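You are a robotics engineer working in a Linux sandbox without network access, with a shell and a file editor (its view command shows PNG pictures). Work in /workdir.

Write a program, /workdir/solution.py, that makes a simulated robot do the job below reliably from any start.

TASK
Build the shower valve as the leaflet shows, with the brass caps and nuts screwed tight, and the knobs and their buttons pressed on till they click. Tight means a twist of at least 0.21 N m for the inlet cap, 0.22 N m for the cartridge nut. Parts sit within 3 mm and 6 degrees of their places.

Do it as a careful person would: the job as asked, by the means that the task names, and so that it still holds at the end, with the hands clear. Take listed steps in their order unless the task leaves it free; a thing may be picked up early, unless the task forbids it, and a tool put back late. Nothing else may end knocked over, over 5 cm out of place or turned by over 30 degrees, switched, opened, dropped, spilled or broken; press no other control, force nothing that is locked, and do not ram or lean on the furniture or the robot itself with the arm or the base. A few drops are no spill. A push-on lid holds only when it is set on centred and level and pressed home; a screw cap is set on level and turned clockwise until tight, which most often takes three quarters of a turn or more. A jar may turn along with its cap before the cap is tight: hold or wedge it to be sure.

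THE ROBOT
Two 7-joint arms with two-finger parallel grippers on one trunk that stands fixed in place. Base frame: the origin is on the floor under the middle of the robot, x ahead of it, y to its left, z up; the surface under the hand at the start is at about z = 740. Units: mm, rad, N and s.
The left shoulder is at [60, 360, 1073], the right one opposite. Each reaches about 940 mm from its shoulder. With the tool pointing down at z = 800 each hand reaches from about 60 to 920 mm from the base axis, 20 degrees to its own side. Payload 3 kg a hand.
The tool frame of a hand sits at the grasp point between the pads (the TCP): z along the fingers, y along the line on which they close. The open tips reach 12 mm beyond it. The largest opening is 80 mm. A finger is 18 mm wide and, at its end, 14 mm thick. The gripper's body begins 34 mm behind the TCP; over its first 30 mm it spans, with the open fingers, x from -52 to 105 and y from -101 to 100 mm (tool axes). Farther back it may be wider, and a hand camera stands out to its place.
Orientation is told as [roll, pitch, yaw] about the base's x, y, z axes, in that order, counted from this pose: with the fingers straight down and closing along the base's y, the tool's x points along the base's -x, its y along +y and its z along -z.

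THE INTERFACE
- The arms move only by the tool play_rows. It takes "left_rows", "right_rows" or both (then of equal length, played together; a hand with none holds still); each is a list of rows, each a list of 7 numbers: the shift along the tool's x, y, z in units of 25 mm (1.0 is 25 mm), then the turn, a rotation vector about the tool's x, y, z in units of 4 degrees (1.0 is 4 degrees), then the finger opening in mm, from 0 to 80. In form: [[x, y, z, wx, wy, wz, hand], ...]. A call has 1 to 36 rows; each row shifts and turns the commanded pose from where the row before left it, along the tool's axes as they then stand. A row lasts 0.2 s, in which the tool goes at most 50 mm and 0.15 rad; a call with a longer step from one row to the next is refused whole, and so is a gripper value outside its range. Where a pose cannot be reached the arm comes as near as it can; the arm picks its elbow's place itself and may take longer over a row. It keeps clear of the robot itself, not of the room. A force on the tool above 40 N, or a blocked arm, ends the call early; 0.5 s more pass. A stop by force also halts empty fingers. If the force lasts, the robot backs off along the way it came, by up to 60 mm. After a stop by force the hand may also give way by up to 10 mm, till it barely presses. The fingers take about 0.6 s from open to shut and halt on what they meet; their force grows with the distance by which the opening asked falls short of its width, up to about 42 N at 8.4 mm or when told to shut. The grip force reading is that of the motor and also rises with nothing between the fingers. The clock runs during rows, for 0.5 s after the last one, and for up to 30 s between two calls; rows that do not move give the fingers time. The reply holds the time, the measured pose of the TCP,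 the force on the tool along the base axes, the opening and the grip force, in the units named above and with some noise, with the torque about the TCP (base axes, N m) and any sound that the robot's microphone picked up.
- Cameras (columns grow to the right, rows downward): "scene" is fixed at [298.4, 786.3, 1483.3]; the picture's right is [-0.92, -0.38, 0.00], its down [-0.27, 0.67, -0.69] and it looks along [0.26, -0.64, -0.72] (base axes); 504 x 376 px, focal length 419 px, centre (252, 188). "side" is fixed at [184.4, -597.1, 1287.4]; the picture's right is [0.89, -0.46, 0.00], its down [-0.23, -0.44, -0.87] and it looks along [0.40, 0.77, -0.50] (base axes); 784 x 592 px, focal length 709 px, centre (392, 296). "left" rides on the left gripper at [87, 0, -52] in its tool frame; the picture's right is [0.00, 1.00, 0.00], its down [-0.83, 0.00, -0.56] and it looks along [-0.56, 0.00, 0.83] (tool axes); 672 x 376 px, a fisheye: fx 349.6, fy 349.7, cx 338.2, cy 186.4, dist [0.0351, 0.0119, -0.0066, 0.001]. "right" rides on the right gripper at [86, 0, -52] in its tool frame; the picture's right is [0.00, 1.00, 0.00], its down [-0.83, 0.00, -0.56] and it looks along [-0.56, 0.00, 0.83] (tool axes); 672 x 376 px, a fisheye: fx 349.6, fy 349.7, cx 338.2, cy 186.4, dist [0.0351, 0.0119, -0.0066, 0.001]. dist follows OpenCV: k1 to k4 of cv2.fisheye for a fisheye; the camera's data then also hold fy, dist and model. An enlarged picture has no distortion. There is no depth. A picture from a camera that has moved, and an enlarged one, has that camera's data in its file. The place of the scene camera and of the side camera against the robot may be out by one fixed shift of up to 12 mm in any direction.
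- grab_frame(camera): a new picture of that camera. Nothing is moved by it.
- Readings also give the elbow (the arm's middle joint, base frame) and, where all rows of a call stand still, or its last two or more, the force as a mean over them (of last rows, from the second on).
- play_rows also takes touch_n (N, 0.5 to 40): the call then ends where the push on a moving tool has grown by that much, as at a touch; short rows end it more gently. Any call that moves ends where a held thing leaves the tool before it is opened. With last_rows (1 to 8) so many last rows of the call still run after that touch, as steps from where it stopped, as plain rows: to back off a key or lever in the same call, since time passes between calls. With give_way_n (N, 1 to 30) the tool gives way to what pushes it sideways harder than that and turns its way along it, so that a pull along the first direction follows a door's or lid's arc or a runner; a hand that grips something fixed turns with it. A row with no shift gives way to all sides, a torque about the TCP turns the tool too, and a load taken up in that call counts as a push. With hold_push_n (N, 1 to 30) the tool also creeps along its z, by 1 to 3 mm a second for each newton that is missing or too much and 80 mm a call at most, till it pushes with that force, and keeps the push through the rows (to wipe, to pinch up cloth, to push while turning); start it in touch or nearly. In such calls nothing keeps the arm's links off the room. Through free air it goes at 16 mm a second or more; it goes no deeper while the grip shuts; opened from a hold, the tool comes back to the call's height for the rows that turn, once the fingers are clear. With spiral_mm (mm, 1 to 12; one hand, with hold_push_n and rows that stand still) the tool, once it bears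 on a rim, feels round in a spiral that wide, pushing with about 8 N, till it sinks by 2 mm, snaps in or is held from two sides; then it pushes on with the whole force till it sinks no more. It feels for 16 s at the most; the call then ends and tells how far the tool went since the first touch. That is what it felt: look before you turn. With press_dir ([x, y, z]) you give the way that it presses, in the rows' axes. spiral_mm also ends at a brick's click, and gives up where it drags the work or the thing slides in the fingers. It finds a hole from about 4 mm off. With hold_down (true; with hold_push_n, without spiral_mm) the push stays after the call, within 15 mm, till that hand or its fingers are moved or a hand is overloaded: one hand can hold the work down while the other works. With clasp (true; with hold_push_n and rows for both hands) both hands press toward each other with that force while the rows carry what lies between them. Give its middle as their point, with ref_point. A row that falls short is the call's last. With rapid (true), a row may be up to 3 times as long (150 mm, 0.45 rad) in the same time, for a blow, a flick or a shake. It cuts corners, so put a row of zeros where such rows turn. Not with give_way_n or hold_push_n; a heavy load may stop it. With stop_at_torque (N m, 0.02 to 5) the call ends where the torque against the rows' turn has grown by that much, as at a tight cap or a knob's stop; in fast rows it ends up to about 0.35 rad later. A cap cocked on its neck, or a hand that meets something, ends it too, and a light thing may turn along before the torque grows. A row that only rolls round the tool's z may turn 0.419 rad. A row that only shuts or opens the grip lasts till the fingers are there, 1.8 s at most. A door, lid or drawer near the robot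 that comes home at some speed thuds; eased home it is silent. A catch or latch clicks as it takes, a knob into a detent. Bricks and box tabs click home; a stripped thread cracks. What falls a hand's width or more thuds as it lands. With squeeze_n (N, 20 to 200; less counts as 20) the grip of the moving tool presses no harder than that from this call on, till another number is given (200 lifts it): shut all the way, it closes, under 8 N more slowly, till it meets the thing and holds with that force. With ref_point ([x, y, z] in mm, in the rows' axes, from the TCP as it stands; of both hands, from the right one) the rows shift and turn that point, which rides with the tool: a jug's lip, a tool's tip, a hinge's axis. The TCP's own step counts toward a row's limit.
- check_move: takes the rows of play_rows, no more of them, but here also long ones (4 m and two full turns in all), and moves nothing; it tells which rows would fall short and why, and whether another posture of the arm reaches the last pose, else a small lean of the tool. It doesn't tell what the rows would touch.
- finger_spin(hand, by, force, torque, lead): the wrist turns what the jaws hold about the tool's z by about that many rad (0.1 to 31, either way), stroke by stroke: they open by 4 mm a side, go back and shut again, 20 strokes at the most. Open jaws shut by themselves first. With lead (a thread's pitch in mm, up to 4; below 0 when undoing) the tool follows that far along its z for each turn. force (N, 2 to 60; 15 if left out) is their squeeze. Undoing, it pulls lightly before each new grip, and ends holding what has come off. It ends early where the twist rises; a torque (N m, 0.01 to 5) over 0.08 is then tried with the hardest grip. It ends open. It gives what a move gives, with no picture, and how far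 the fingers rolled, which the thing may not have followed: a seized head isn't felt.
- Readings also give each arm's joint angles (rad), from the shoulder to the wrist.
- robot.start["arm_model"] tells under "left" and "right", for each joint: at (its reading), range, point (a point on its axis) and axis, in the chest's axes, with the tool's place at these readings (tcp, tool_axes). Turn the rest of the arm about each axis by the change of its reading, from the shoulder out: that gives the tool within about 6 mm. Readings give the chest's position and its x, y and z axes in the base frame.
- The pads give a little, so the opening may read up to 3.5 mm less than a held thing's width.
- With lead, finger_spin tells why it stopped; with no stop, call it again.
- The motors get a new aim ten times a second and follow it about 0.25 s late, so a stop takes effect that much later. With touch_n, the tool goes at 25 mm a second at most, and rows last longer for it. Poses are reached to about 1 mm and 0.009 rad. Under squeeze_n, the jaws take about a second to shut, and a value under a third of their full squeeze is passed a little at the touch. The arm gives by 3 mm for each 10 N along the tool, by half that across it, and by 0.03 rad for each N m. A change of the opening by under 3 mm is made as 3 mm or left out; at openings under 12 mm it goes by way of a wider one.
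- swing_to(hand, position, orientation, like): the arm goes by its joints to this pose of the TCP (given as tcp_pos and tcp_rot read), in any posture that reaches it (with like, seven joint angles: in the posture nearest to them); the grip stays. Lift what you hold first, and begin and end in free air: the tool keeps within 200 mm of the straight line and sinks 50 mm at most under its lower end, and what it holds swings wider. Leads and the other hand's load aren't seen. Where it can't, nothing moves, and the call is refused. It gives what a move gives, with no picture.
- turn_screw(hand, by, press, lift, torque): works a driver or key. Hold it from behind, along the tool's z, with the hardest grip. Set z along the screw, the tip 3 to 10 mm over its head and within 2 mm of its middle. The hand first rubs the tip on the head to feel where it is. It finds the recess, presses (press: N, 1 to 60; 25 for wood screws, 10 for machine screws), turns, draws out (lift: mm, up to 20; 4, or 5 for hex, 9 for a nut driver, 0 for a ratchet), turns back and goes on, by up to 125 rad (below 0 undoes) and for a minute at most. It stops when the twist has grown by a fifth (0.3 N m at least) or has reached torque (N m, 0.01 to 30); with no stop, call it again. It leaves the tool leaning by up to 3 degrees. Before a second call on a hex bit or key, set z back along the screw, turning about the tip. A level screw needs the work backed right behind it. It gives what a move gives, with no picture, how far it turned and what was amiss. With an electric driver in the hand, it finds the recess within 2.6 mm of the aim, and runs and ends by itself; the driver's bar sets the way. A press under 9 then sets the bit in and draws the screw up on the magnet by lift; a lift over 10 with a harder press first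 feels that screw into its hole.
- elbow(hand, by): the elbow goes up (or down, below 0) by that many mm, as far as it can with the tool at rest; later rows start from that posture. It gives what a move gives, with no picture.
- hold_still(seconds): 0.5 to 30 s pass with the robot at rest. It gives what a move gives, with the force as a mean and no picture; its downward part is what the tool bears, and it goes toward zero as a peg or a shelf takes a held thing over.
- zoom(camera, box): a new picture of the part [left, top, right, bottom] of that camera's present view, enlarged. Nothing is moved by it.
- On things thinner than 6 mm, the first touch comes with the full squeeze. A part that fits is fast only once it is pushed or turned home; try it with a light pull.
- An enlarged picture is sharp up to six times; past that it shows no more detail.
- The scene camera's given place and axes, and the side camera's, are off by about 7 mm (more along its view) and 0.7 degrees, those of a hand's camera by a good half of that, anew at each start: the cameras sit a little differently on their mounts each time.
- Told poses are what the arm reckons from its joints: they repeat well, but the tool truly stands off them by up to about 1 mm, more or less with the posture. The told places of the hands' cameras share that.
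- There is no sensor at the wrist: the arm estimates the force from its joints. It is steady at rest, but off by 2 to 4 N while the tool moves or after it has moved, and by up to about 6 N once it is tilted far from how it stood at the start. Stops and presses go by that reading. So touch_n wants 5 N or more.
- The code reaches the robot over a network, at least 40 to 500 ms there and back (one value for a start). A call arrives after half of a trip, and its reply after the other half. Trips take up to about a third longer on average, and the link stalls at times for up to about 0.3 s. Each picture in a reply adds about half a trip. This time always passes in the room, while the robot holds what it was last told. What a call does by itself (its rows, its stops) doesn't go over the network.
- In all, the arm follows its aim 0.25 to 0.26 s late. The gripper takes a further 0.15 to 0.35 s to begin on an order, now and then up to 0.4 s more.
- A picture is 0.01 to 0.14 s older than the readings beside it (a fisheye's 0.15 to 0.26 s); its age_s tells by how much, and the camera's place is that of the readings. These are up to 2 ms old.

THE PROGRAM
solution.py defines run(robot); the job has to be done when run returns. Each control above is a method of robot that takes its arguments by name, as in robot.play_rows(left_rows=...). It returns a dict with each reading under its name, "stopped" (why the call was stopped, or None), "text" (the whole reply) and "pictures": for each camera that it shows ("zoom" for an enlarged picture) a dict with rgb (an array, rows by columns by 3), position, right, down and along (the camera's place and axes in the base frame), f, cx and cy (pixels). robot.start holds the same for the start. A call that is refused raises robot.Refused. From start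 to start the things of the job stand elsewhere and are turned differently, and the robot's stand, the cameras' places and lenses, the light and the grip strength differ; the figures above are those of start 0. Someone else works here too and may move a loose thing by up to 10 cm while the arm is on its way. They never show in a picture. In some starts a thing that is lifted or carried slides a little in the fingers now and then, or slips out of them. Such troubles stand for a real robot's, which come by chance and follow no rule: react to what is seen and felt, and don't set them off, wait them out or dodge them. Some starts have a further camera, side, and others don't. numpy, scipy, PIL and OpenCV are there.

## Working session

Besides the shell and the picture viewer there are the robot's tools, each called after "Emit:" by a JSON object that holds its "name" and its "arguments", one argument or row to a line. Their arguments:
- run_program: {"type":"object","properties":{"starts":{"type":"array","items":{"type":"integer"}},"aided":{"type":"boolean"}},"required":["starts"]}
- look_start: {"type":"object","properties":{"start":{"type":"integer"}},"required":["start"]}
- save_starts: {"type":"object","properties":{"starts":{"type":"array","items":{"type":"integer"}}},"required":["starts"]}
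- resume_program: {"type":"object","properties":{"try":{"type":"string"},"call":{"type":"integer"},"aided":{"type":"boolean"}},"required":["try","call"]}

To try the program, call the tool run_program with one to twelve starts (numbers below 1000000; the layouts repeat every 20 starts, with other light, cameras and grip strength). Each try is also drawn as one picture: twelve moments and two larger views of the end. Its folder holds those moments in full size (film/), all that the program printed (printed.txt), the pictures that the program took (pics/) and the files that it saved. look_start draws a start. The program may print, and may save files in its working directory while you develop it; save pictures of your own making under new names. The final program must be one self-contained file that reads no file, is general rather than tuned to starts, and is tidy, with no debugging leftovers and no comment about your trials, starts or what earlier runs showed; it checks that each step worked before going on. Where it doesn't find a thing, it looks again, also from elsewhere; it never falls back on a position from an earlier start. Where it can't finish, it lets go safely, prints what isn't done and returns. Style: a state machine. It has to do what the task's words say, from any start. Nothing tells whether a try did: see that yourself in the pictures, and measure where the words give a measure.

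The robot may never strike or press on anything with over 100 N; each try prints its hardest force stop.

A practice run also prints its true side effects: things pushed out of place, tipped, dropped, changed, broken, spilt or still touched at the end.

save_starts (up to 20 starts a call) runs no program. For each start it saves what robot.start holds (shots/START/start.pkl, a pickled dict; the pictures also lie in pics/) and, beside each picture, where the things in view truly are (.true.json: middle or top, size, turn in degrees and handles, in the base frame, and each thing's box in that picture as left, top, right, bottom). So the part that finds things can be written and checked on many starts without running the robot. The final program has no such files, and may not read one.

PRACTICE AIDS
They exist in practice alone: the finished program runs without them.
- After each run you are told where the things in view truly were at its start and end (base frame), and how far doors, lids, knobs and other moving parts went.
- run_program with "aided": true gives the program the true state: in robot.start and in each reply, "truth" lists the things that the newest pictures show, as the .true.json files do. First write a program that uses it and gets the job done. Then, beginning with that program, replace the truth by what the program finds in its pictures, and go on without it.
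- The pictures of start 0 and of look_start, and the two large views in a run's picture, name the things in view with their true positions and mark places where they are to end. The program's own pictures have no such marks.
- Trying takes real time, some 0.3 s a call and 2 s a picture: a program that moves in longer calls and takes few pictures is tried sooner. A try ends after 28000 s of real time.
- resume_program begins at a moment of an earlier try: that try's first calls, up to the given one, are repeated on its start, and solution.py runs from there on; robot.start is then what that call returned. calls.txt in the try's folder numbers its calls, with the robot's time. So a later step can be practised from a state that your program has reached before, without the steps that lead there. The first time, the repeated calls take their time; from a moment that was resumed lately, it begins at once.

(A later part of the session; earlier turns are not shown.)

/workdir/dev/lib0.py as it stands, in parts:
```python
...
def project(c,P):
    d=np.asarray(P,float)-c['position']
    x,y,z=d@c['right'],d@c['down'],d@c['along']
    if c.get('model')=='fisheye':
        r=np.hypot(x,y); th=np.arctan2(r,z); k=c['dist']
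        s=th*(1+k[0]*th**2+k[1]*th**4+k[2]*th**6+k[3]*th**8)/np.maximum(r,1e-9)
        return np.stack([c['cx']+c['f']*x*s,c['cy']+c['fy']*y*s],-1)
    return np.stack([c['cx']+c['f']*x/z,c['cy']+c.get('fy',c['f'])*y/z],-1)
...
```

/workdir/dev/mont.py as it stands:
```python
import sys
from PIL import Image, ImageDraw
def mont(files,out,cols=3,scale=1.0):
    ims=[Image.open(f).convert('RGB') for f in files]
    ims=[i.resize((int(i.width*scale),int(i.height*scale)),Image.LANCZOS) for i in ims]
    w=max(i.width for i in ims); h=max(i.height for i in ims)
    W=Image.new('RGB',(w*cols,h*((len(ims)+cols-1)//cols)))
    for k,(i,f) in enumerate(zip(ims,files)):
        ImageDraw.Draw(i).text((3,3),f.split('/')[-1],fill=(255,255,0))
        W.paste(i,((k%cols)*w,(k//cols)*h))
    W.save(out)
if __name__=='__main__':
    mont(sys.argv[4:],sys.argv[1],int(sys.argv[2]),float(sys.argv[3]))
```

View /workdir/pics/a.png

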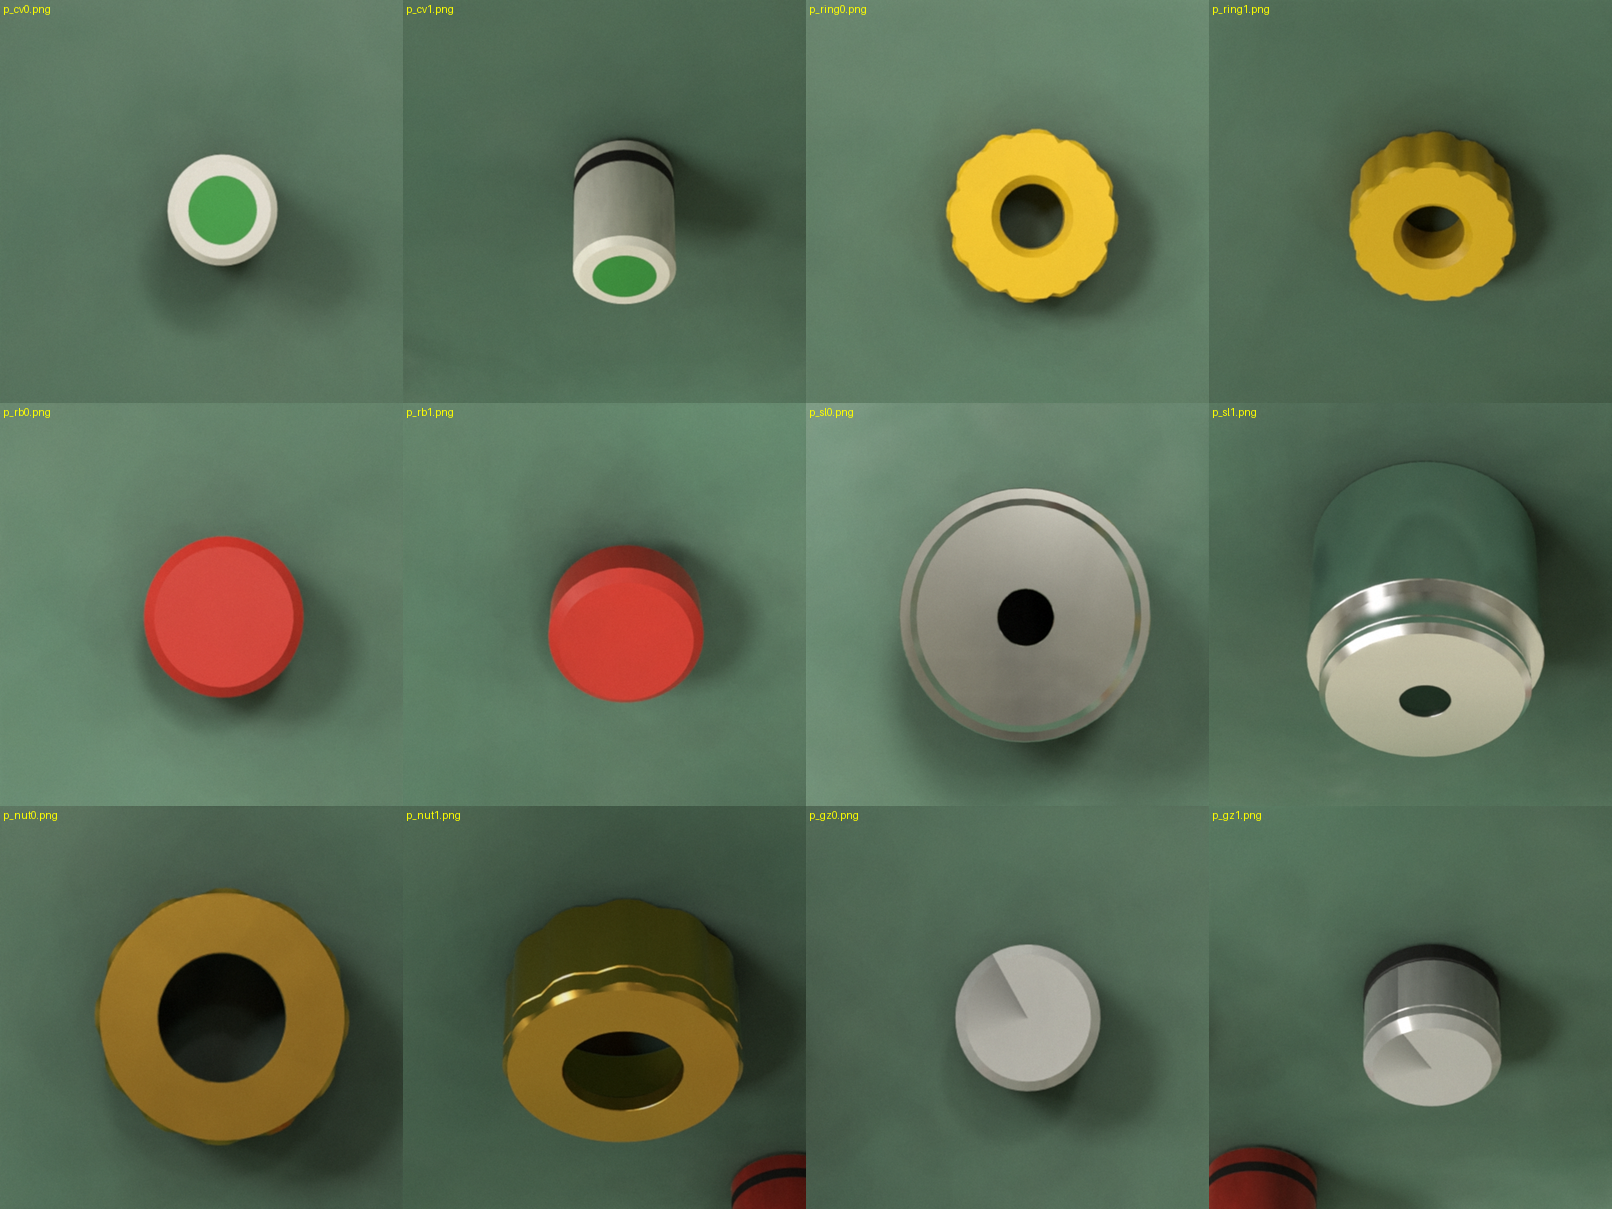

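View /workdir/pics/b.png

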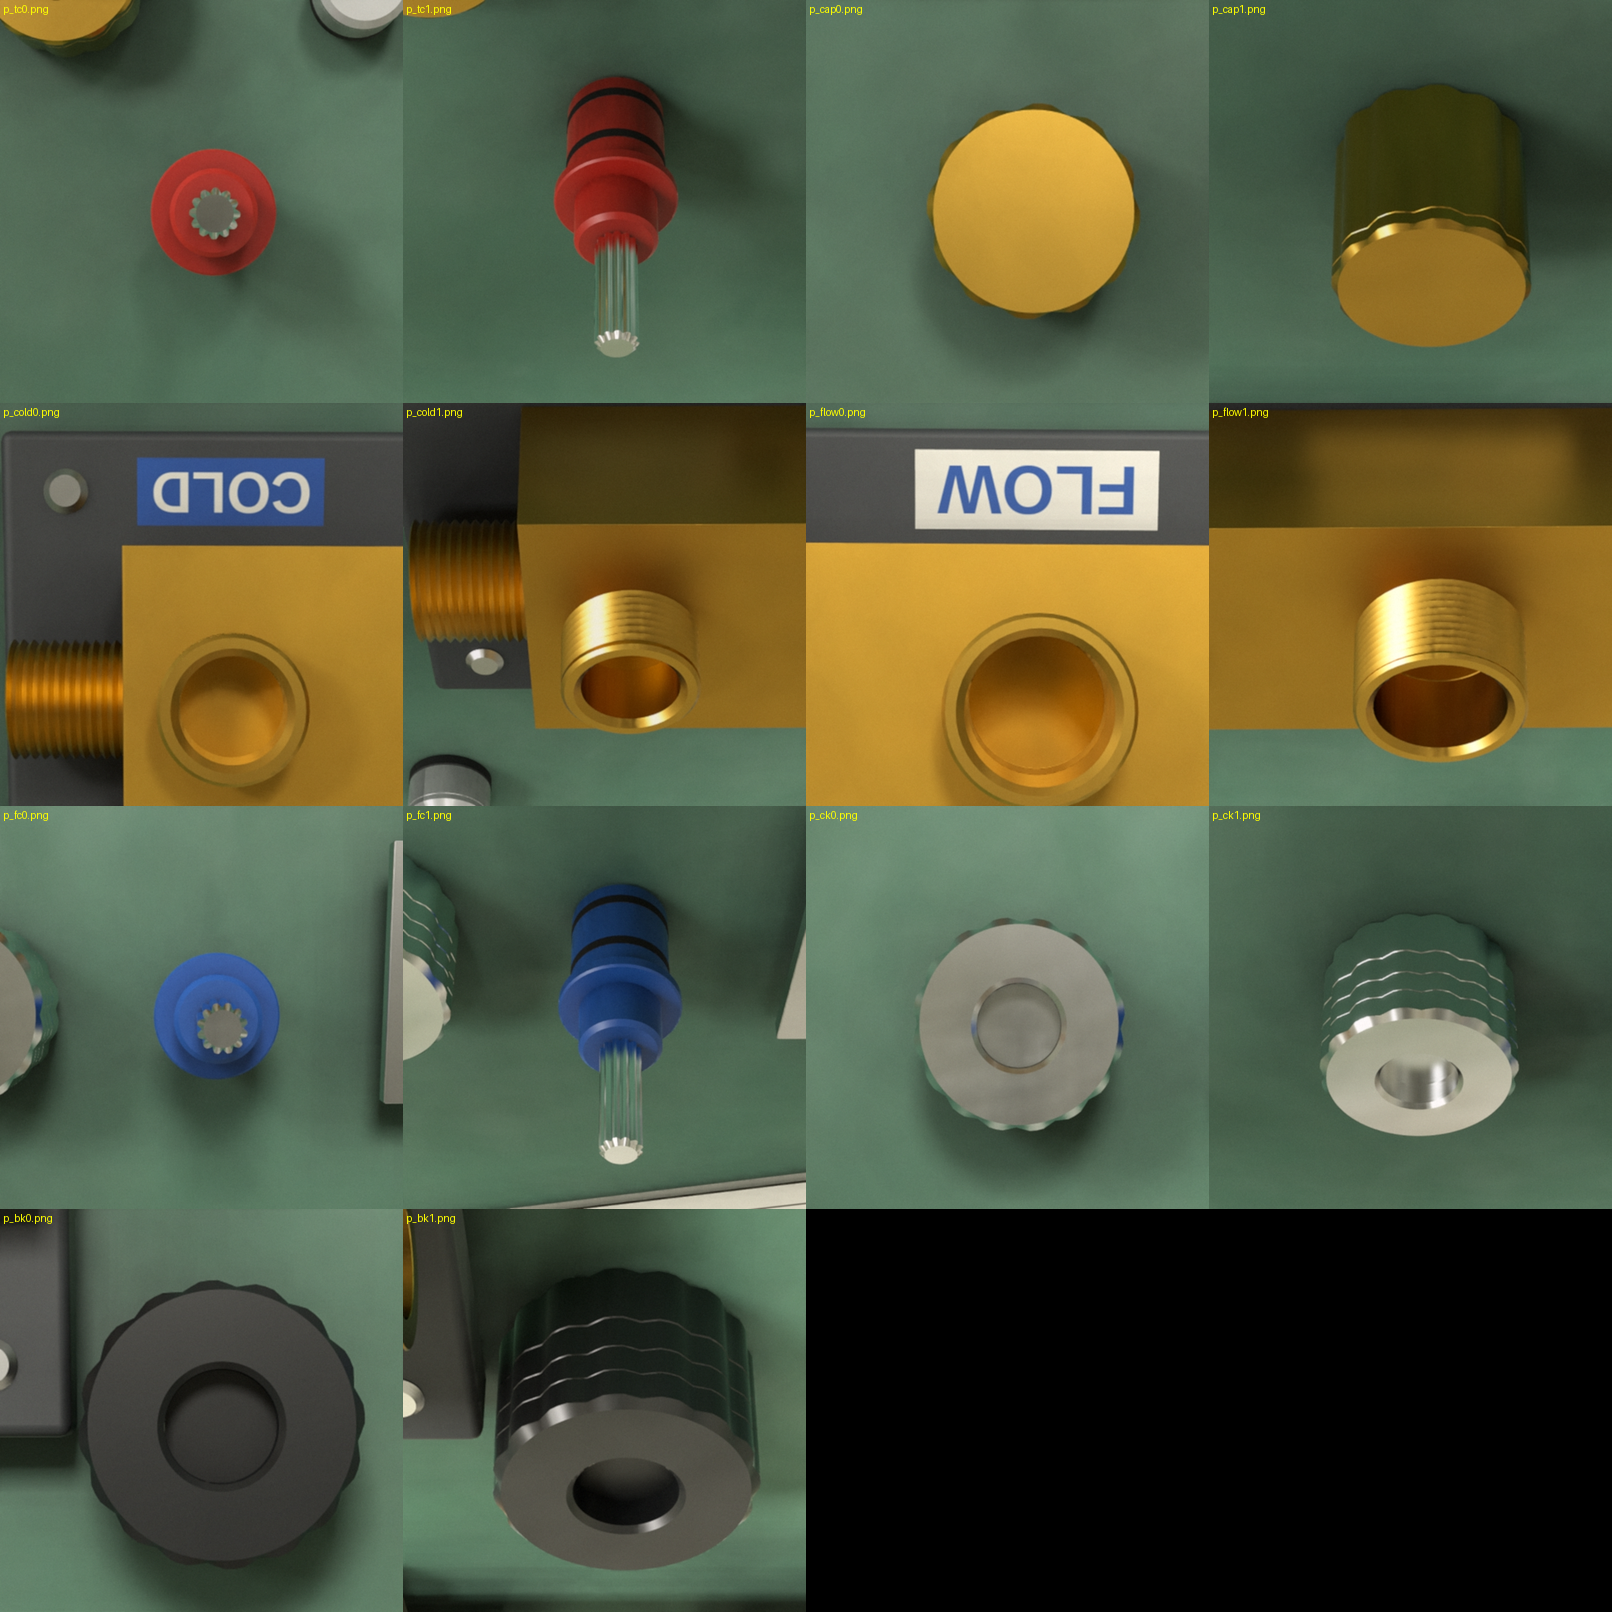

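```bash
cd /workdir; cat > dev/geo.py <<'E'
import sys; sys.path.insert(0,'/workdir/dev')
from lib0 import *
def load(f): return pickle.load(open(f,'rb'))
def ortho(c,z,x0,x1,y0,y1,s=4):
    X,Y=np.meshgrid(np.arange(x1,x0,-1/s),np.arange(y1,y0,-1/s),indexing='ij')
    uv=project(c,np.stack([X,Y,np.full_like(X,z)],-1)).astype(np.float32)
    return cv2.remap(c['rgb'],uv[...,0]-.5,uv[...,1]-.5,cv2.INTER_LINEAR)
def grid(im,x1,y1,s,step=10):
    im=im.copy()
    for i in range(0,im.shape[0],step*s):
        cv2.line(im,(0,i),(12,i),(255,0,255)); cv2.putText(im,str(int(x1-i/s)),(14,i+4),0,.35,(255,255,255))
    for j in range(0,im.shape[1],step*s):
        cv2.line(im,(j,0),(j,12),(255,0,255)); cv2.putText(im,str(int(y1-j/s)),(j-10,24),0,.35,(255,255,255))
    return im
E
python3 - <<'E'
import sys; sys.path.insert(0,'/workdir/dev')
from geo import *
d='/workdir/runs/005_start1/'
V=[load(d+f'cal{k:02d}.pkl') for k in (1,2)]
o=[grid(np.uint8((ortho(V[0],z,400,530,-160,160,5).astype(float)+ortho(V[1],z,400,530,-160,160,5))/2),530,160,5) for z in (748,782)]
Image.fromarray(np.vstack(o)).save('/workdir/pics/a.png')
E
```

```text
(no output)
```

View /workdir/pics/a.png

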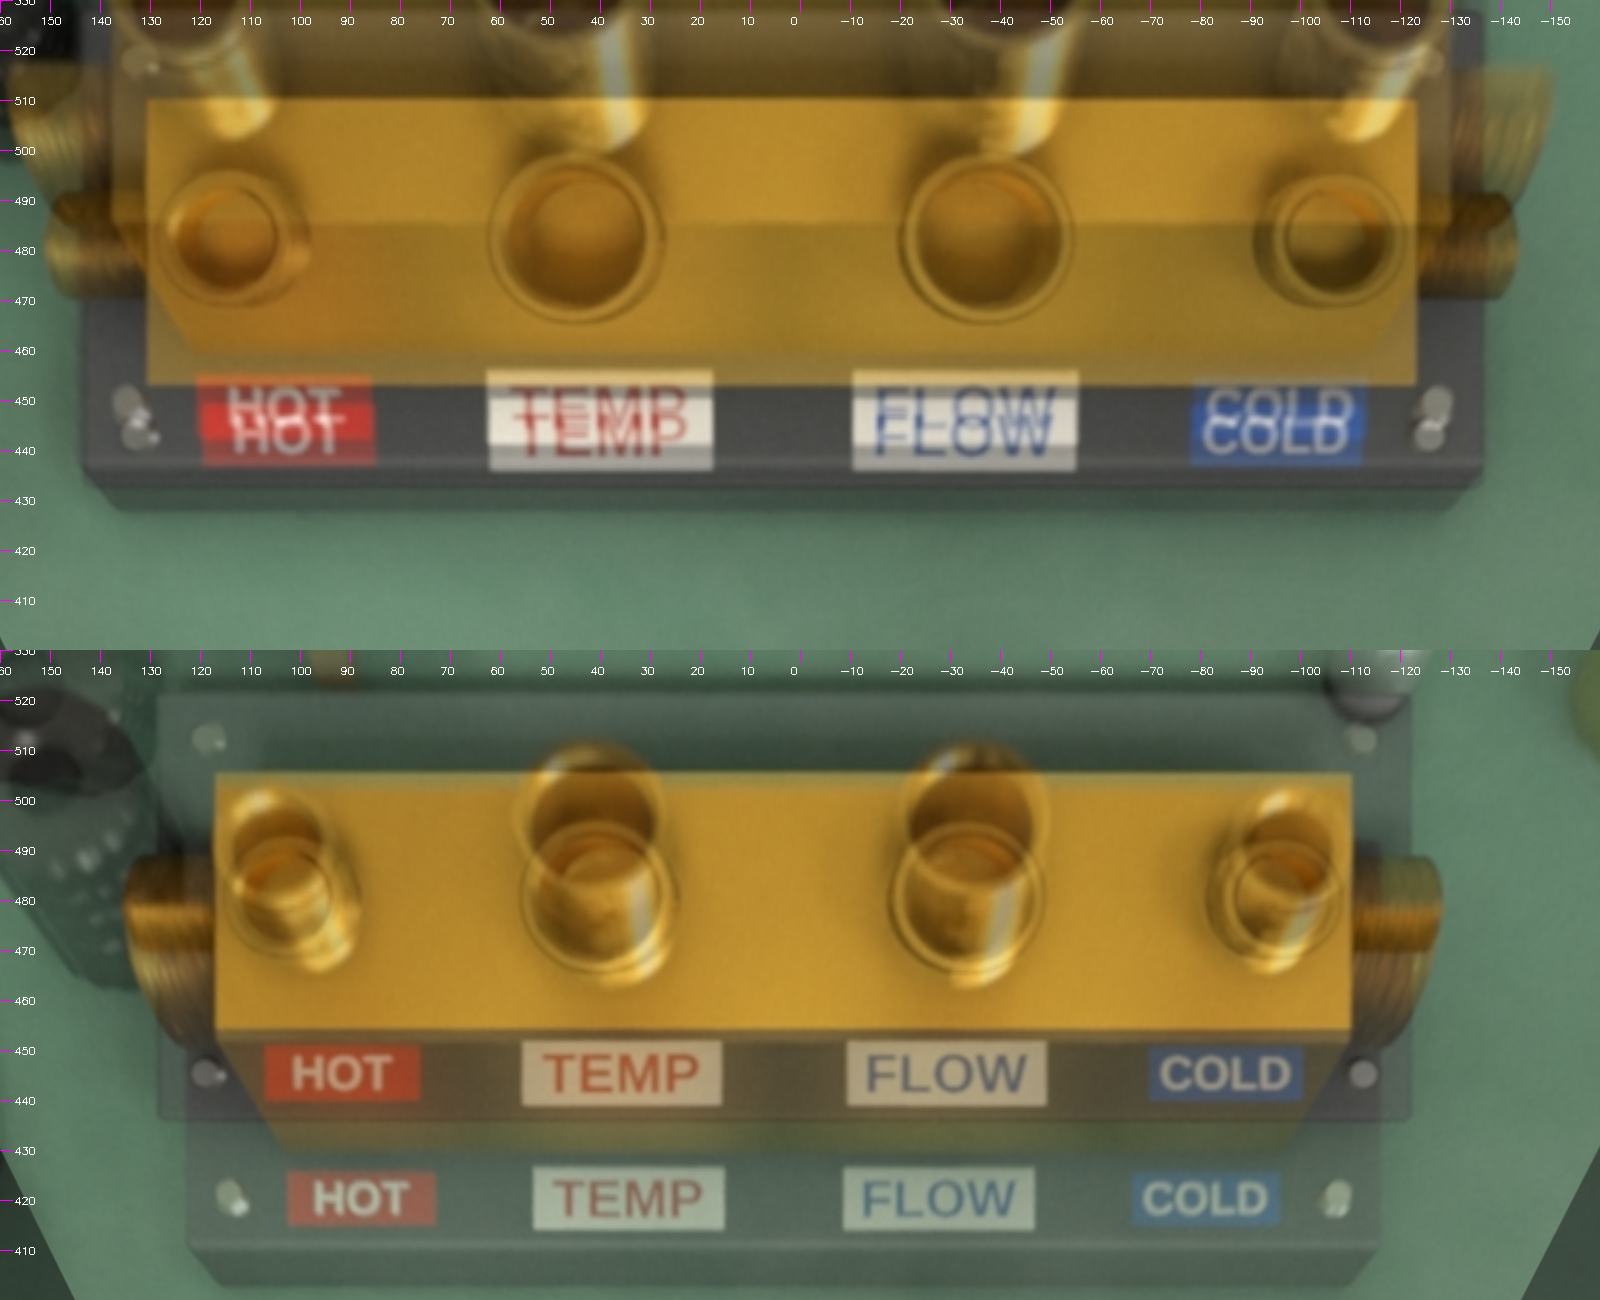

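```bash
cd /workdir; cat >> dev/geo.py <<'E'
from scipy.optimize import least_squares
def corrected(c,m):
    C=np.column_stack([c['right'],c['down'],c['along']])
    U,_,Vt=np.linalg.svd(C); C=U@Vt
    C2=C@Rot.from_rotvec(m[3:6]).as_matrix()
    d=dict(c); d.update(position=c['position']+C@m[:3],right=C2[:,0],down=C2[:,1],along=C2[:,2]); return d
def seg(a,b,step=1.5,trim=1.):
    a=np.array(a,float); b=np.array(b,float); L=np.linalg.norm(b-a); t=(b-a)/L
    n=int(step) if step>5 else max(2,int(L/step))
    s=np.linspace(trim,L-trim,n)
    return a+s[:,None]*t, np.tile(t,(n,1))
def rect(x0,x1,y0,y1,z,n=(8,16)):
    c=[(x0,y0,z),(x1,y0,z),(x1,y1,z),(x0,y1,z)]
    S=[seg(c[i],c[(i+1)%4],n[i%2]) for i in range(4)]
    return np.vstack([s[0] for s in S]),np.vstack([s[1] for s in S])
def circ(c,r,n=60):
    a=np.arange(n)*2*np.pi/n
    return np.array(c)+r*np.stack([np.cos(a),np.sin(a),0*a],1),np.stack([-np.sin(a),np.cos(a),0*a],1)
def cat(L): return np.vstack([s[0] for s in L]),np.vstack([s[1] for s in L])
def uvn(c,P,T):
    u=project(c,P); t=project(c,P+.01*T)-u; t/=np.linalg.norm(t,axis=1)[:,None]
    return u,np.stack([t[:,1],-t[:,0]],1)
def search(img,u,n,L,thr=4):
    s=np.arange(-L-1,L+1.01,.5)
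    q=(u[:,None,:]+s[None,:,None]*n[:,None,:]-.5).astype(np.float32)
    pr=cv2.remap(img,q[...,0],q[...,1],cv2.INTER_CUBIC,borderMode=cv2.BORDER_REPLICATE)
    g=np.linalg.norm(pr[:,2:]-pr[:,:-2],axis=2); s=s[1:-1]
    w=g*np.exp(-.5*(s/L)**2); 
    pk=(g[:,1:-1]>=g[:,2:])&(g[:,1:-1]>g[:,:-2])
    k=np.argmax(w[:,1:-1]*pk,1)+1; i=np.arange(len(u))
    a,b,c=g[i,k-1],g[i,k],g[i,k+1]
    off=s[k]+.25*(a-c)/np.minimum(a-2*b+c,-1e-6)
    H,W=img.shape[:2]
    ok=pk[i,k-1]&(b>thr)&(u[:,0]>L)&(u[:,1]>L)&(u[:,0]<W-L)&(u[:,1]<H-L)
    return u+off[:,None]*n,ok
def prep(c): c['img']=cv2.GaussianBlur(c['rgb'].astype(np.float32),(0,0),.8); return c
def efit(x,model,Ls,prior=None,verbose=False):
    x=np.array(x,float)
    for L in Ls:
        M=model(x); tg=[]
        for c,P,T in M:
            u,n=uvn(c,P,T); t,ok=search(c['img'],u,n,L); tg.append((t,n,ok))
        def res(y):
            r=[((project(c,P)-t)*n).sum(1)[ok] for (c,P,T),(t,n,ok) in zip(model(y),tg)]
            return np.concatenate(r+([prior(y)] if prior else []))
        o=least_squares(res,x,loss='cauchy',f_scale=max(.3,L/6),x_scale='jac',max_nfev=25); x=o.x
        if verbose: print(L,np.median(np.abs(o.fun)),len(o.fun))
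    return x,o.fun
def draw(c,P,col=(255,0,255),up=1):
    im=cv2.resize(c['rgb'],None,fx=up,fy=up,interpolation=cv2.INTER_CUBIC) if up!=1 else c['rgb'].copy()
    for u in project(c,P)*up-.5:
        if np.all(np.abs(u)<1e4): cv2.circle(im,(int(round(u[0]*16)),int(round(u[1]*16))),12,col,-1,cv2.LINE_AA,4)
    return im
E
cat > dev/ba1.py <<'E'
from geo import *
np.set_printoptions(precision=3,suppress=True,linewidth=200)
d='/workdir/runs/005_start1/'
V=[prep(load(d+f'cal{k:02d}.pkl')) for k in range(11)]
def valve(g,lab=True):
    bx,by,bz,lz,lx,h1,h2,y1,w1,y2,w2=g
    L=[rect(-bx,bx,-by,by,bz,(12,40))]
    if lab:
      for s in (1,-1):
        L+=[rect(lx-h1,lx+h1,s*y1-w1,s*y1+w1,lz),rect(lx-h2,lx+h2,s*y2-w2,s*y2+w2,lz)]
    return cat(L)
def place(M,p):
    R=Rot.from_euler('z',p[3]).as_matrix(); return M[0]@R.T+p[:3],M[1]@R.T
g0=[25,114,42,12,-36,6.3,7.2,98,17,36,22]
def model(x): return [(corrected(c,x[:6]),*place(valve(x[10:],k not in(5,6)),x[6:10])) for k,c in enumerate(V)]
x=np.r_[0,0,0,0,0,0,479,0,740,0,g0]
x[:10],_=efit(x[:10],lambda y:model(np.r_[y,g0]),[16,12,10,8,6],verbose=True)
x,r=efit(x,model,[6,4,3,2,2],prior=lambda y:np.array([(y[8]-740)*10]),verbose=True)
print(x[:6],x[6:10],x[10:])
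for k,c in enumerate(V):
    def m1(y): return [(corrected(c,x[:6]),*place(valve(x[10:],k not in(5,6)),y))]
    y,r=efit(x[6:10],m1,[3,2]); print(k,y-x[6:10],np.median(np.abs(r)))
ims=[draw(c,P) for c,P,T in model(x)]
Image.fromarray(np.vstack([np.hstack(ims[:2]),np.hstack([ims[4],ims[6]])])).save('/workdir/pics/a.png')
np.save('/workdir/dev/ba1.npy',x)
E
cd dev; time python3 ba1.py
```

```text
16 1.6708666193142172 2827
12 1.546372033331338 2868
10 1.3190407546960348 2868
8 0.9148150632427767 2868
6 0.5876481673319729 2840
6 0.2243875268829769 2799
4 0.17371755822825438 2864
3 0.15012325567695795 2862
2 0.14407388079726194 2855
2 0.14798121810601378 2854
[-2.693 -0.758 -0.448 -0.001 -0.001 -0.002] [479.649   0.442 740.      0.001] [ 25.96  115.051  38.924  13.777 -36.71    6.127   7.134  97.009  17.     35.648  21.987]
0 [ 0.115  0.136 -0.21   0.   ] 0.06462226901800393
1 [-0.001  0.021  0.    -0.   ] 0.07285907115294002
2 [-0.038  0.079  0.132  0.   ] 0.13801668825365326
3 [ 0.135 -0.038  0.148 -0.   ] 0.12169216318720649
4 [-0.075 -0.063 -0.195 -0.   ] 0.09327599327817876
5 [ 0.08  -0.147 -0.262  0.   ] 0.22018722208862268
6 [ 0.004 -0.107 -0.044  0.   ] 0.07392680003975396
7 [-0.003  0.077  0.184 -0.   ] 0.06407198937856054
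8 [-0.192  0.019 -0.037  0.   ] 0.08652622077143797
9 [-0.014 -0.151  0.277  0.001] 0.15467337013174629
10 [-0.051 -0.01  -0.048 -0.   ] 0.08598454171961484
real	0m7.360s
user	0m12.042s
sys	0m0.190s
```

View /workdir/pics/a.png

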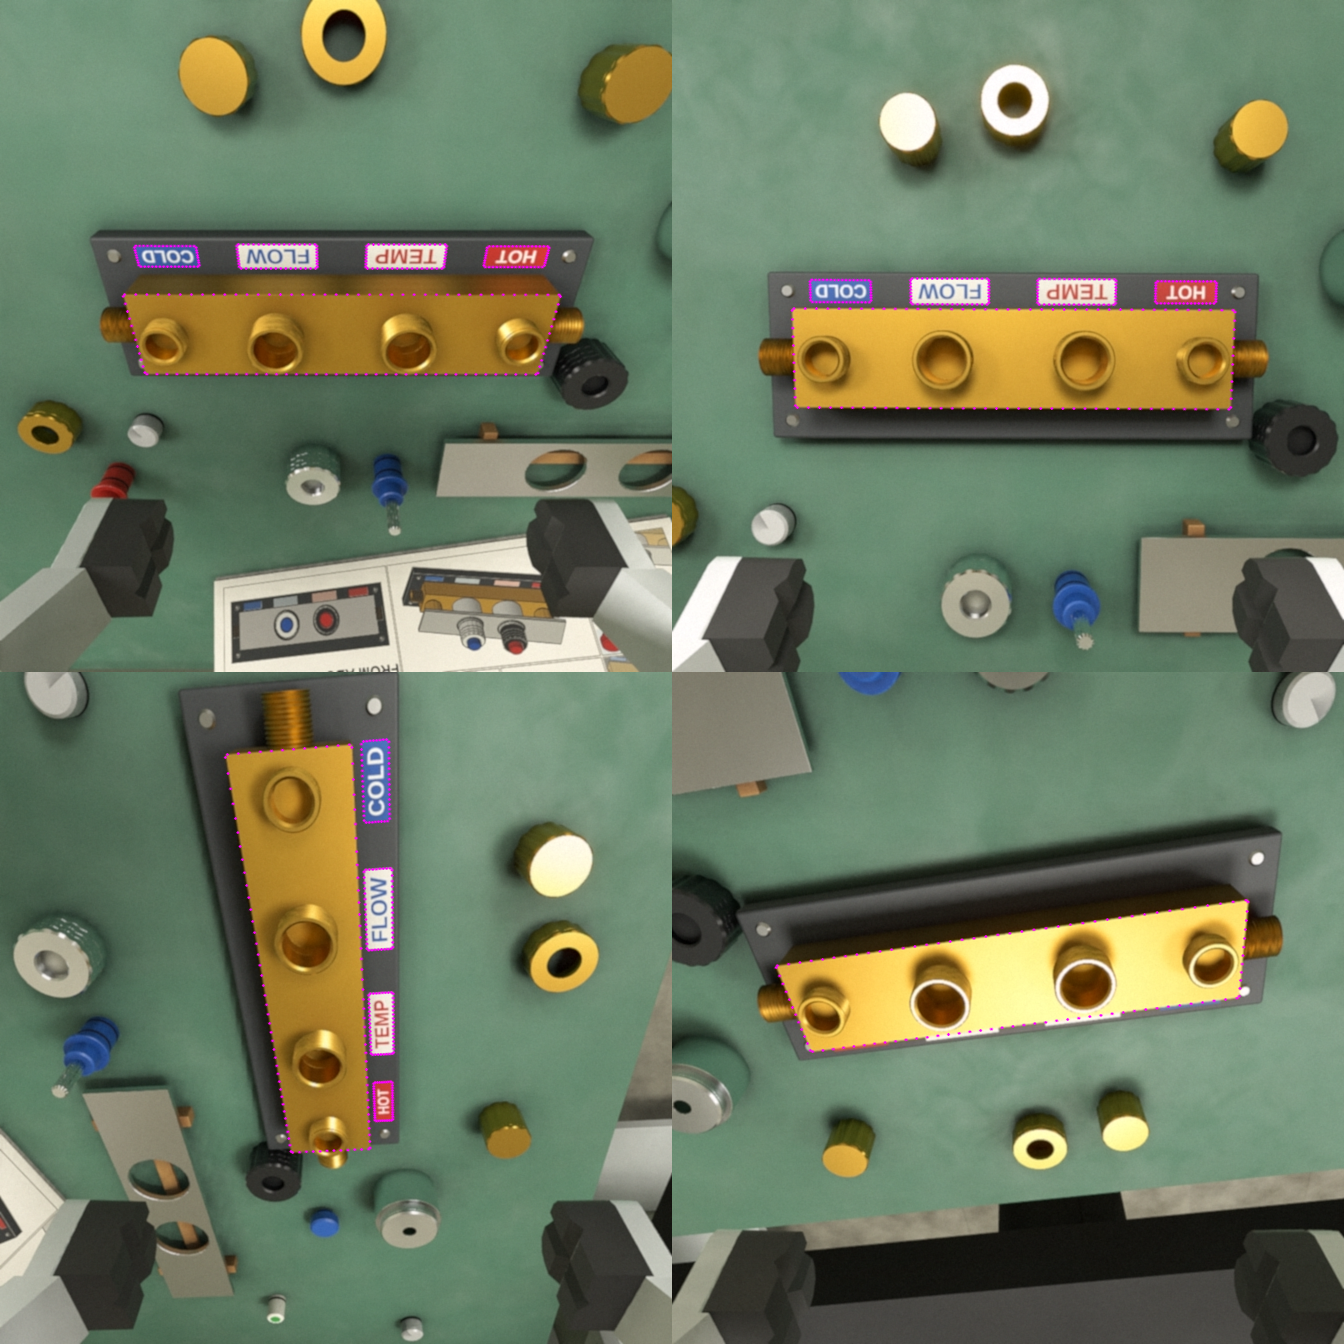

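```bash
cd /workdir/dev; cat > prof.py <<'E'
from geo import *
np.set_printoptions(precision=2,suppress=True,linewidth=200)
d='/workdir/runs/005_start1/'; x=np.load('ba1.npy')
def side(c,xy,z0,z1,R,s=10):
    # picture on the vertical plane through the axis that faces the camera
    v=np.array([*xy,0])-c['position']; v[2]=0; v/=np.linalg.norm(v); w=np.array([-v[1],v[0],0])
    Z,A=np.meshgrid(np.arange(z1,z0,-1/s),np.arange(-R,R,1/s),indexing='ij')
    P=np.array([*xy,0])+A[...,None]*w+Z[...,None]*[0,0,1]
    uv=project(c,P).astype(np.float32)
    return cv2.remap(c['rgb'],uv[...,0]-.5,uv[...,1]-.5,cv2.INTER_CUBIC)
def heat(c,xy,rs,zs,arc):
    a=np.linspace(*arc,60); v=c['position'][:2]-xy; a=a+np.arctan2(v[1],v[0])
    g=np.sqrt(sum(cv2.Sobel(c['img'],cv2.CV_32F,i,1-i)**2 for i in (0,1)).sum(2))
    Z,R,A=np.meshgrid(zs,rs,a,indexing='ij')
    uv=project(c,np.stack([xy[0]+R*np.cos(A),xy[1]+R*np.sin(A),Z],-1)).reshape(len(zs),-1,2).astype(np.float32)
    return np.sqrt(cv2.remap(g,uv[...,0]-.5,uv[...,1]-.5,cv2.INTER_LINEAR)).reshape(Z.shape).mean(2)**2
parts=dict(cv=((417,-254),[(5,21)]),ring=((346,-245),[(6.2,9.5)]),rb=((347,-322),[(10.4,15)]),sl=((469,-358),[(5.6,40),(21.5,40)]),nut=((578,-212),[(9.7,17)]),gz=((582,-144),[(9.5,15)]),
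 tc=((634,-177),[(13.2,28)]),cap=((355,-57),[(14.5,27)]),cold=((479.65,-96.5),[(9.2,51)]),flow=((479.65,-35.2),[(12,55)]),fc=((624,37),[(13.2,28)]),ck=((622,-20),[(19,26),(9,26)]),bk=((526,163),[(19,26),(9,26)]))
from scipy.ndimage import maximum_filter
for n,(xy,C) in parts.items():
    V=[prep(corrected(load(d+f'p_{n}{j}.pkl'),x[:6])) for j in (0,1)]
    def model(y): return [(c,*cat([circ((y[0],y[1],740+y[3+2*i]),y[2+2*i]) for i in range(len(C))])) for c in V]
    y=np.r_[xy,np.ravel(C)]
    if n=='ck': y[:2],_=efit(y[:2],lambda q:model(np.r_[q,y[2:]])[:1],[60,40,20])
    y,r=efit(y,model,[14,8,5,3,2])
    print(n,y,np.median(np.abs(r)))
    rs=np.arange(2,27,.05); zs=np.arange(-2,68,.1)
    H=heat(V[1],y[:2],rs,740+zs,(-1.4,1.4))
    m=(H==maximum_filter(H,(15,21)))&(H>H.max()*.25)
    print('   near arcs',[(round(float(rs[j]),2),round(float(zs[i]),1),int(H[i,j])) for i,j in zip(*np.nonzero(m))])
    h=heat(V[0],y[:2],rs,np.array([740+y[3]]),(-3.14,3.14))[0]
    print('   top radii',[(round(float(rs[j]),2),int(h[j])) for j in np.nonzero((h==maximum_filter(h,9))&(h>h.max()*.15))[0]])
    im=side(V[1],y[:2],720,820,28)
    for z in range(720,821,5): cv2.line(im,(0,(820-z)*10),(20,(820-z)*10),(255,0,255)); cv2.putText(im,str(z-740),(22,(820-z)*10+4),0,.5,(255,255,255))
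    Image.fromarray(im).save(f'/workdir/pics/s_{n}.png')
E
python3 prof.py; cd ..; python3 dev/mont.py pics/a.png 3 1 pics/s_{tc,cold,flow}.png
```

```text
cv [ 416.47 -253.46    4.9    20.47] 0.2077733088168468
   near arcs [(2.0, -1.1, 125), (7.5, 0.3, 166), (8.25, 1.1, 162), (8.3, 3.0, 209), (8.2, 5.1, 218), (2.0, 14.0, 97), (2.0, 17.9, 175), (7.6, 19.0, 156), (8.25, 19.6, 155), (4.6, 20.2, 275), (7.5, 22.8, 93), (2.1, 25.8, 165), (2.0, 27.0, 103)]
   top radii [(4.9, 426), (6.9, 83), (7.85, 427)]
ring [ 345.96 -244.73    5.49    8.79] 0.8222299652275026
   near arcs [(11.4, -2.0, 57), (2.0, 3.3, 151), (3.55, 5.8, 153), (5.5, 8.5, 227), (12.85, 9.7, 87), (2.0, 16.7, 69), (2.0, 26.5, 74)]
   top radii [(4.25, 70), (5.4, 116), (12.35, 64), (12.8, 71)]
rb [ 347.36 -321.64   11.12   12.7 ] 0.4271902617718065
   near arcs [(4.5, -2.0, 43), (8.4, -1.9, 39), (11.0, 3.6, 68), (8.25, 5.1, 44), (12.6, 6.2, 48), (10.95, 10.4, 63), (9.3, 12.2, 18), (12.65, 13.2, 70), (11.15, 14.9, 30), (17.0, 15.3, 21), (12.25, 17.2, 21), (18.65, 18.6, 18), (19.55, 20.2, 18), (18.1, 23.8, 23), (19.25, 25.9, 21), (20.2, 27.7, 19), (20.65, 28.6, 19), (2.0, 31.4, 58), (6.9, 38.6, 24), (9.45, 42.4, 19)]
   top radii [(9.65, 18), (11.15, 62), (12.5, 41), (13.35, 10), (13.8, 10), (14.4, 10), (14.9, 9), (15.4, 9)]
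sl [ 468.57 -357.17    5.23   39.01   21.36   40.15] 0.2226491754712783
   near arcs [(24.55, 29.9, 360), (2.0, 36.3, 265), (21.7, 36.4, 239), (21.6, 37.6, 263), (5.3, 39.1, 546), (20.3, 39.1, 141), (2.0, 44.0, 147)]
   top radii [(5.2, 449), (20.3, 151), (21.5, 143), (23.3, 170)]
nut [ 577.29 -211.76    9.39   16.88] 0.283557074586949
   near arcs [(3.15, -2.0, 159), (2.0, 0.4, 102), (7.75, 2.6, 109), (9.15, 4.2, 117), (11.2, 6.3, 95), (2.0, 10.3, 120), (18.45, 13.3, 144), (18.65, 16.2, 90), (17.85, 16.9, 124), (9.5, 17.0, 310), (2.0, 25.3, 81)]
   top radii [(9.35, 259), (17.95, 157)]
gz [ 581.95 -144.14    9.88   14.65] 0.455309850191563
   near arcs [(5.75, -1.8, 53), (6.65, -0.9, 54), (9.85, -0.9, 56), (11.75, 0.7, 47), (9.75, 2.3, 80), (2.0, 3.5, 92), (11.6, 3.8, 75), (3.7, 5.1, 110), (2.0, 5.3, 94), (2.8, 6.0, 98), (5.0, 6.2, 127), (6.5, 7.6, 112), (2.8, 8.0, 34), (5.1, 8.1, 78), (7.15, 8.2, 111), (3.55, 9.1, 38), (8.4, 9.4, 113), (7.95, 10.7, 90), (5.2, 11.0, 35), (9.6, 12.3, 93), (11.6, 12.5, 75), (8.05, 13.9, 36), (11.65, 13.9, 106), (10.05, 15.2, 61), (18.35, 20.1, 32), (2.0, 23.0, 85)]
   top radii [(8.55, 14), (9.0, 14), (9.9, 79), (11.2, 47)]
tc [ 633.3  -176.91   13.32   26.31] 0.1573316170201238
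   near arcs [(5.7, -2.0, 56), (6.9, -0.6, 57), (10.8, 1.1, 84), (10.85, 4.2, 119), (10.75, 6.2, 128), (2.0, 6.3, 70), (2.0, 8.6, 78), (4.1, 8.6, 72), (2.0, 14.7, 88), (10.9, 16.1, 148), (5.45, 18.1, 60), (10.8, 18.1, 146), (7.85, 20.6, 62), (13.3, 24.3, 57), (13.4, 26.4, 153), (2.5, 30.6, 63), (8.95, 36.6, 131), (7.8, 37.5, 69), (9.1, 38.8, 56), (2.0, 39.4, 111), (3.2, 40.3, 94), (4.6, 41.7, 102), (2.0, 42.9, 89), (3.2, 43.8, 78), (2.0, 44.1, 88), (3.85, 44.4, 75), (3.2, 45.1, 78), (2.0, 49.3, 80), (2.0, 50.2, 80), (4.0, 50.5, 65), (3.15, 51.0, 64), (2.0, 60.4, 206), (2.85, 60.9, 208), (3.55, 61.4, 204), (2.0, 66.4, 53)]
   top radii [(5.05, 118), (8.35, 30), (9.35, 61), (13.3, 184)]
cap [354.98 -56.08  14.29  26.36] 0.21238474976553318
   near arcs [(2.0, 11.4, 196), (2.0, 13.8, 97), (6.75, 15.9, 91), (8.35, 17.4, 95), (7.6, 18.6, 68), (11.75, 20.0, 87), (15.15, 23.5, 136), (13.65, 23.9, 77), (15.25, 25.4, 102), (14.25, 26.3, 116), (17.5, 27.5, 49), (2.0, 37.5, 57)]
   top radii [(14.3, 325)]
cold [478.52 -97.37   8.94  51.89] 0.5693223404874999
   near arcs [(2.0, 16.3, 53), (2.0, 31.6, 110), (3.15, 32.6, 95), (2.6, 33.8, 63), (2.05, 34.9, 58), (2.8, 35.6, 59), (2.0, 37.4, 63), (4.1, 37.7, 53), (7.05, 37.9, 36), (2.15, 39.1, 71), (10.9, 39.9, 104), (9.4, 40.1, 41), (12.35, 41.2, 115), (9.5, 41.7, 37), (2.05, 42.4, 91), (7.45, 42.8, 39), (11.5, 43.0, 34), (2.15, 43.4, 90), (10.05, 43.7, 38), (9.0, 44.2, 40), (12.4, 44.3, 34), (4.35, 44.4, 96), (11.1, 44.7, 36), (5.3, 45.1, 97), (12.1, 45.1, 33), (2.05, 45.9, 67), (11.0, 46.0, 37), (17.75, 46.4, 39), (12.0, 47.9, 35), (12.5, 48.8, 34), (10.75, 50.0, 125), (8.95, 51.8, 115), (12.2, 52.0, 128), (10.05, 52.7, 83), (16.9, 56.2, 48), (2.25, 58.9, 94), (3.0, 59.5, 98), (4.2, 60.4, 85), (2.25, 60.8, 67)]
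   top radii [(2.7, 15), (3.45, 14), (4.05, 12), (4.55, 11), (5.4, 10), (5.95, 10), (6.95, 9), (7.85, 28), (8.95, 64), (10.05, 16), (10.65, 22), (11.25, 32), (12.3, 20)]
flow [478.78 -35.74  11.96  54.34] 0.6139677597459818
   near arcs [(2.0, 28.6, 111), (5.25, 31.6, 91), (2.05, 33.5, 67), (3.35, 34.7, 65), (4.15, 35.4, 63), (2.75, 35.8, 66), (2.0, 38.3, 73), (2.0, 39.9, 74), (2.8, 40.6, 76), (14.7, 40.6, 190), (2.0, 41.5, 75), (4.05, 41.7, 67), (3.3, 44.2, 97), (2.05, 44.9, 108), (4.4, 45.1, 91), (5.65, 46.2, 91), (2.0, 47.4, 89), (6.75, 48.8, 99), (7.8, 49.2, 99), (4.7, 49.6, 82), (9.65, 50.8, 94), (8.0, 52.3, 72), (14.45, 55.3, 115), (12.45, 56.1, 228), (2.0, 64.2, 102), (3.35, 65.1, 87), (4.7, 66.0, 94), (2.0, 66.9, 66)]
   top radii [(2.0, 13), (2.5, 13), (2.9, 12), (3.8, 11), (4.25, 10), (4.8, 10), (5.15, 10), (5.5, 9), (6.3, 10), (7.6, 9), (9.15, 17), (10.1, 25), (10.8, 30), (11.95, 63), (13.65, 27), (14.25, 53)]
fc [623.51  37.84  13.3   26.73] 0.15501373657539413
   near arcs [(10.95, 4.8, 116), (10.75, 6.6, 119), (2.0, 15.2, 76), (10.9, 16.5, 139), (10.85, 18.6, 130), (13.35, 26.8, 145), (8.9, 37.0, 127), (7.85, 38.0, 74), (2.0, 39.4, 83), (3.5, 40.6, 84), (2.1, 41.6, 73), (4.6, 41.7, 97), (2.05, 60.6, 274), (3.85, 62.0, 245), (2.0, 62.3, 168), (3.3, 63.5, 195), (2.0, 66.7, 123)]
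   top radii [(2.75, 44), (3.6, 31), (3.9, 32), (4.95, 20), (5.7, 20), (7.6, 39), (8.9, 32), (9.95, 23), (13.3, 124)]
ck [622.84 -20.46  19.22  25.63   9.24  25.6 ] 0.2709234823097057
   near arcs [(2.55, -2.0, 38), (12.3, 1.1, 101), (2.0, 2.3, 39), (16.15, 5.3, 79), (12.45, 6.5, 87), (2.0, 7.6, 108), (13.1, 7.8, 87), (3.85, 9.3, 91), (20.25, 9.7, 149), (10.95, 10.0, 75), (5.1, 10.4, 93), (18.5, 12.9, 99), (14.3, 13.8, 88), (11.7, 15.3, 86), (20.45, 15.4, 121), (16.45, 15.8, 66), (23.95, 18.9, 53), (15.45, 19.3, 81), (20.55, 19.9, 121), (16.4, 20.2, 80), (2.75, 24.0, 73), (20.65, 24.3, 134), (9.2, 25.6, 105), (19.2, 25.6, 136), (5.1, 26.0, 58), (6.4, 26.9, 46), (23.2, 26.9, 60), (2.7, 27.4, 50), (21.25, 27.5, 72), (7.85, 28.0, 52), (8.65, 28.8, 53), (2.75, 29.4, 49), (6.35, 29.5, 52), (5.35, 30.4, 52), (5.55, 31.7, 54), (26.65, 32.3, 37), (2.8, 32.6, 88), (2.0, 33.5, 97), (8.7, 38.4, 38), (2.0, 39.9, 127)]
   top radii [(7.9, 87), (8.25, 107), (9.2, 83), (19.2, 170), (20.45, 55)]
bk [526.11 163.46  19.16  25.99   9.2   25.94] 0.22399476795337447
   near arcs [(3.0, -2.0, 40), (10.6, -0.3, 46), (19.9, -0.2, 42), (2.0, 2.0, 41), (22.25, 2.6, 24), (14.65, 3.7, 44), (6.0, 4.5, 32), (15.25, 4.6, 44), (16.65, 6.2, 45), (11.35, 6.4, 48), (2.0, 7.1, 43), (14.85, 9.8, 39), (10.45, 10.2, 46), (20.95, 10.8, 70), (16.35, 11.4, 42), (7.4, 11.5, 22), (11.7, 11.5, 43), (12.85, 12.7, 41), (10.3, 12.8, 23), (22.65, 12.8, 56), (18.75, 13.5, 53), (14.25, 13.9, 34), (16.65, 14.8, 32), (24.5, 14.8, 40), (15.35, 15.0, 37), (11.4, 15.6, 39), (20.8, 16.0, 77), (16.7, 16.3, 40), (18.85, 18.1, 55), (23.1, 18.6, 50), (2.0, 19.7, 24), (24.5, 20.0, 35), (16.3, 20.3, 42), (20.7, 20.3, 77), (17.5, 21.5, 38), (18.15, 22.1, 40), (26.95, 22.3, 28), (24.5, 23.9, 34), (20.95, 24.8, 57), (25.0, 24.8, 35), (8.65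, 25.4, 89), (18.8, 25.5, 48), (26.3, 25.8, 32), (20.6, 27.3, 41), (23.8, 27.6, 30), (22.05, 28.7, 28), (23.15, 29.7, 26), (26.4, 30.2, 25), (24.65, 31.3, 23), (2.8, 33.0, 68), (2.0, 34.0, 34), (9.5, 38.0, 25), (10.35, 38.7, 25), (11.45, 39.5, 23), (2.0, 40.5, 33), (2.85, 45.0, 29)]
   top radii [(6.05, 14), (8.15, 55), (9.2, 94), (19.15, 94), (20.4, 46)]
```

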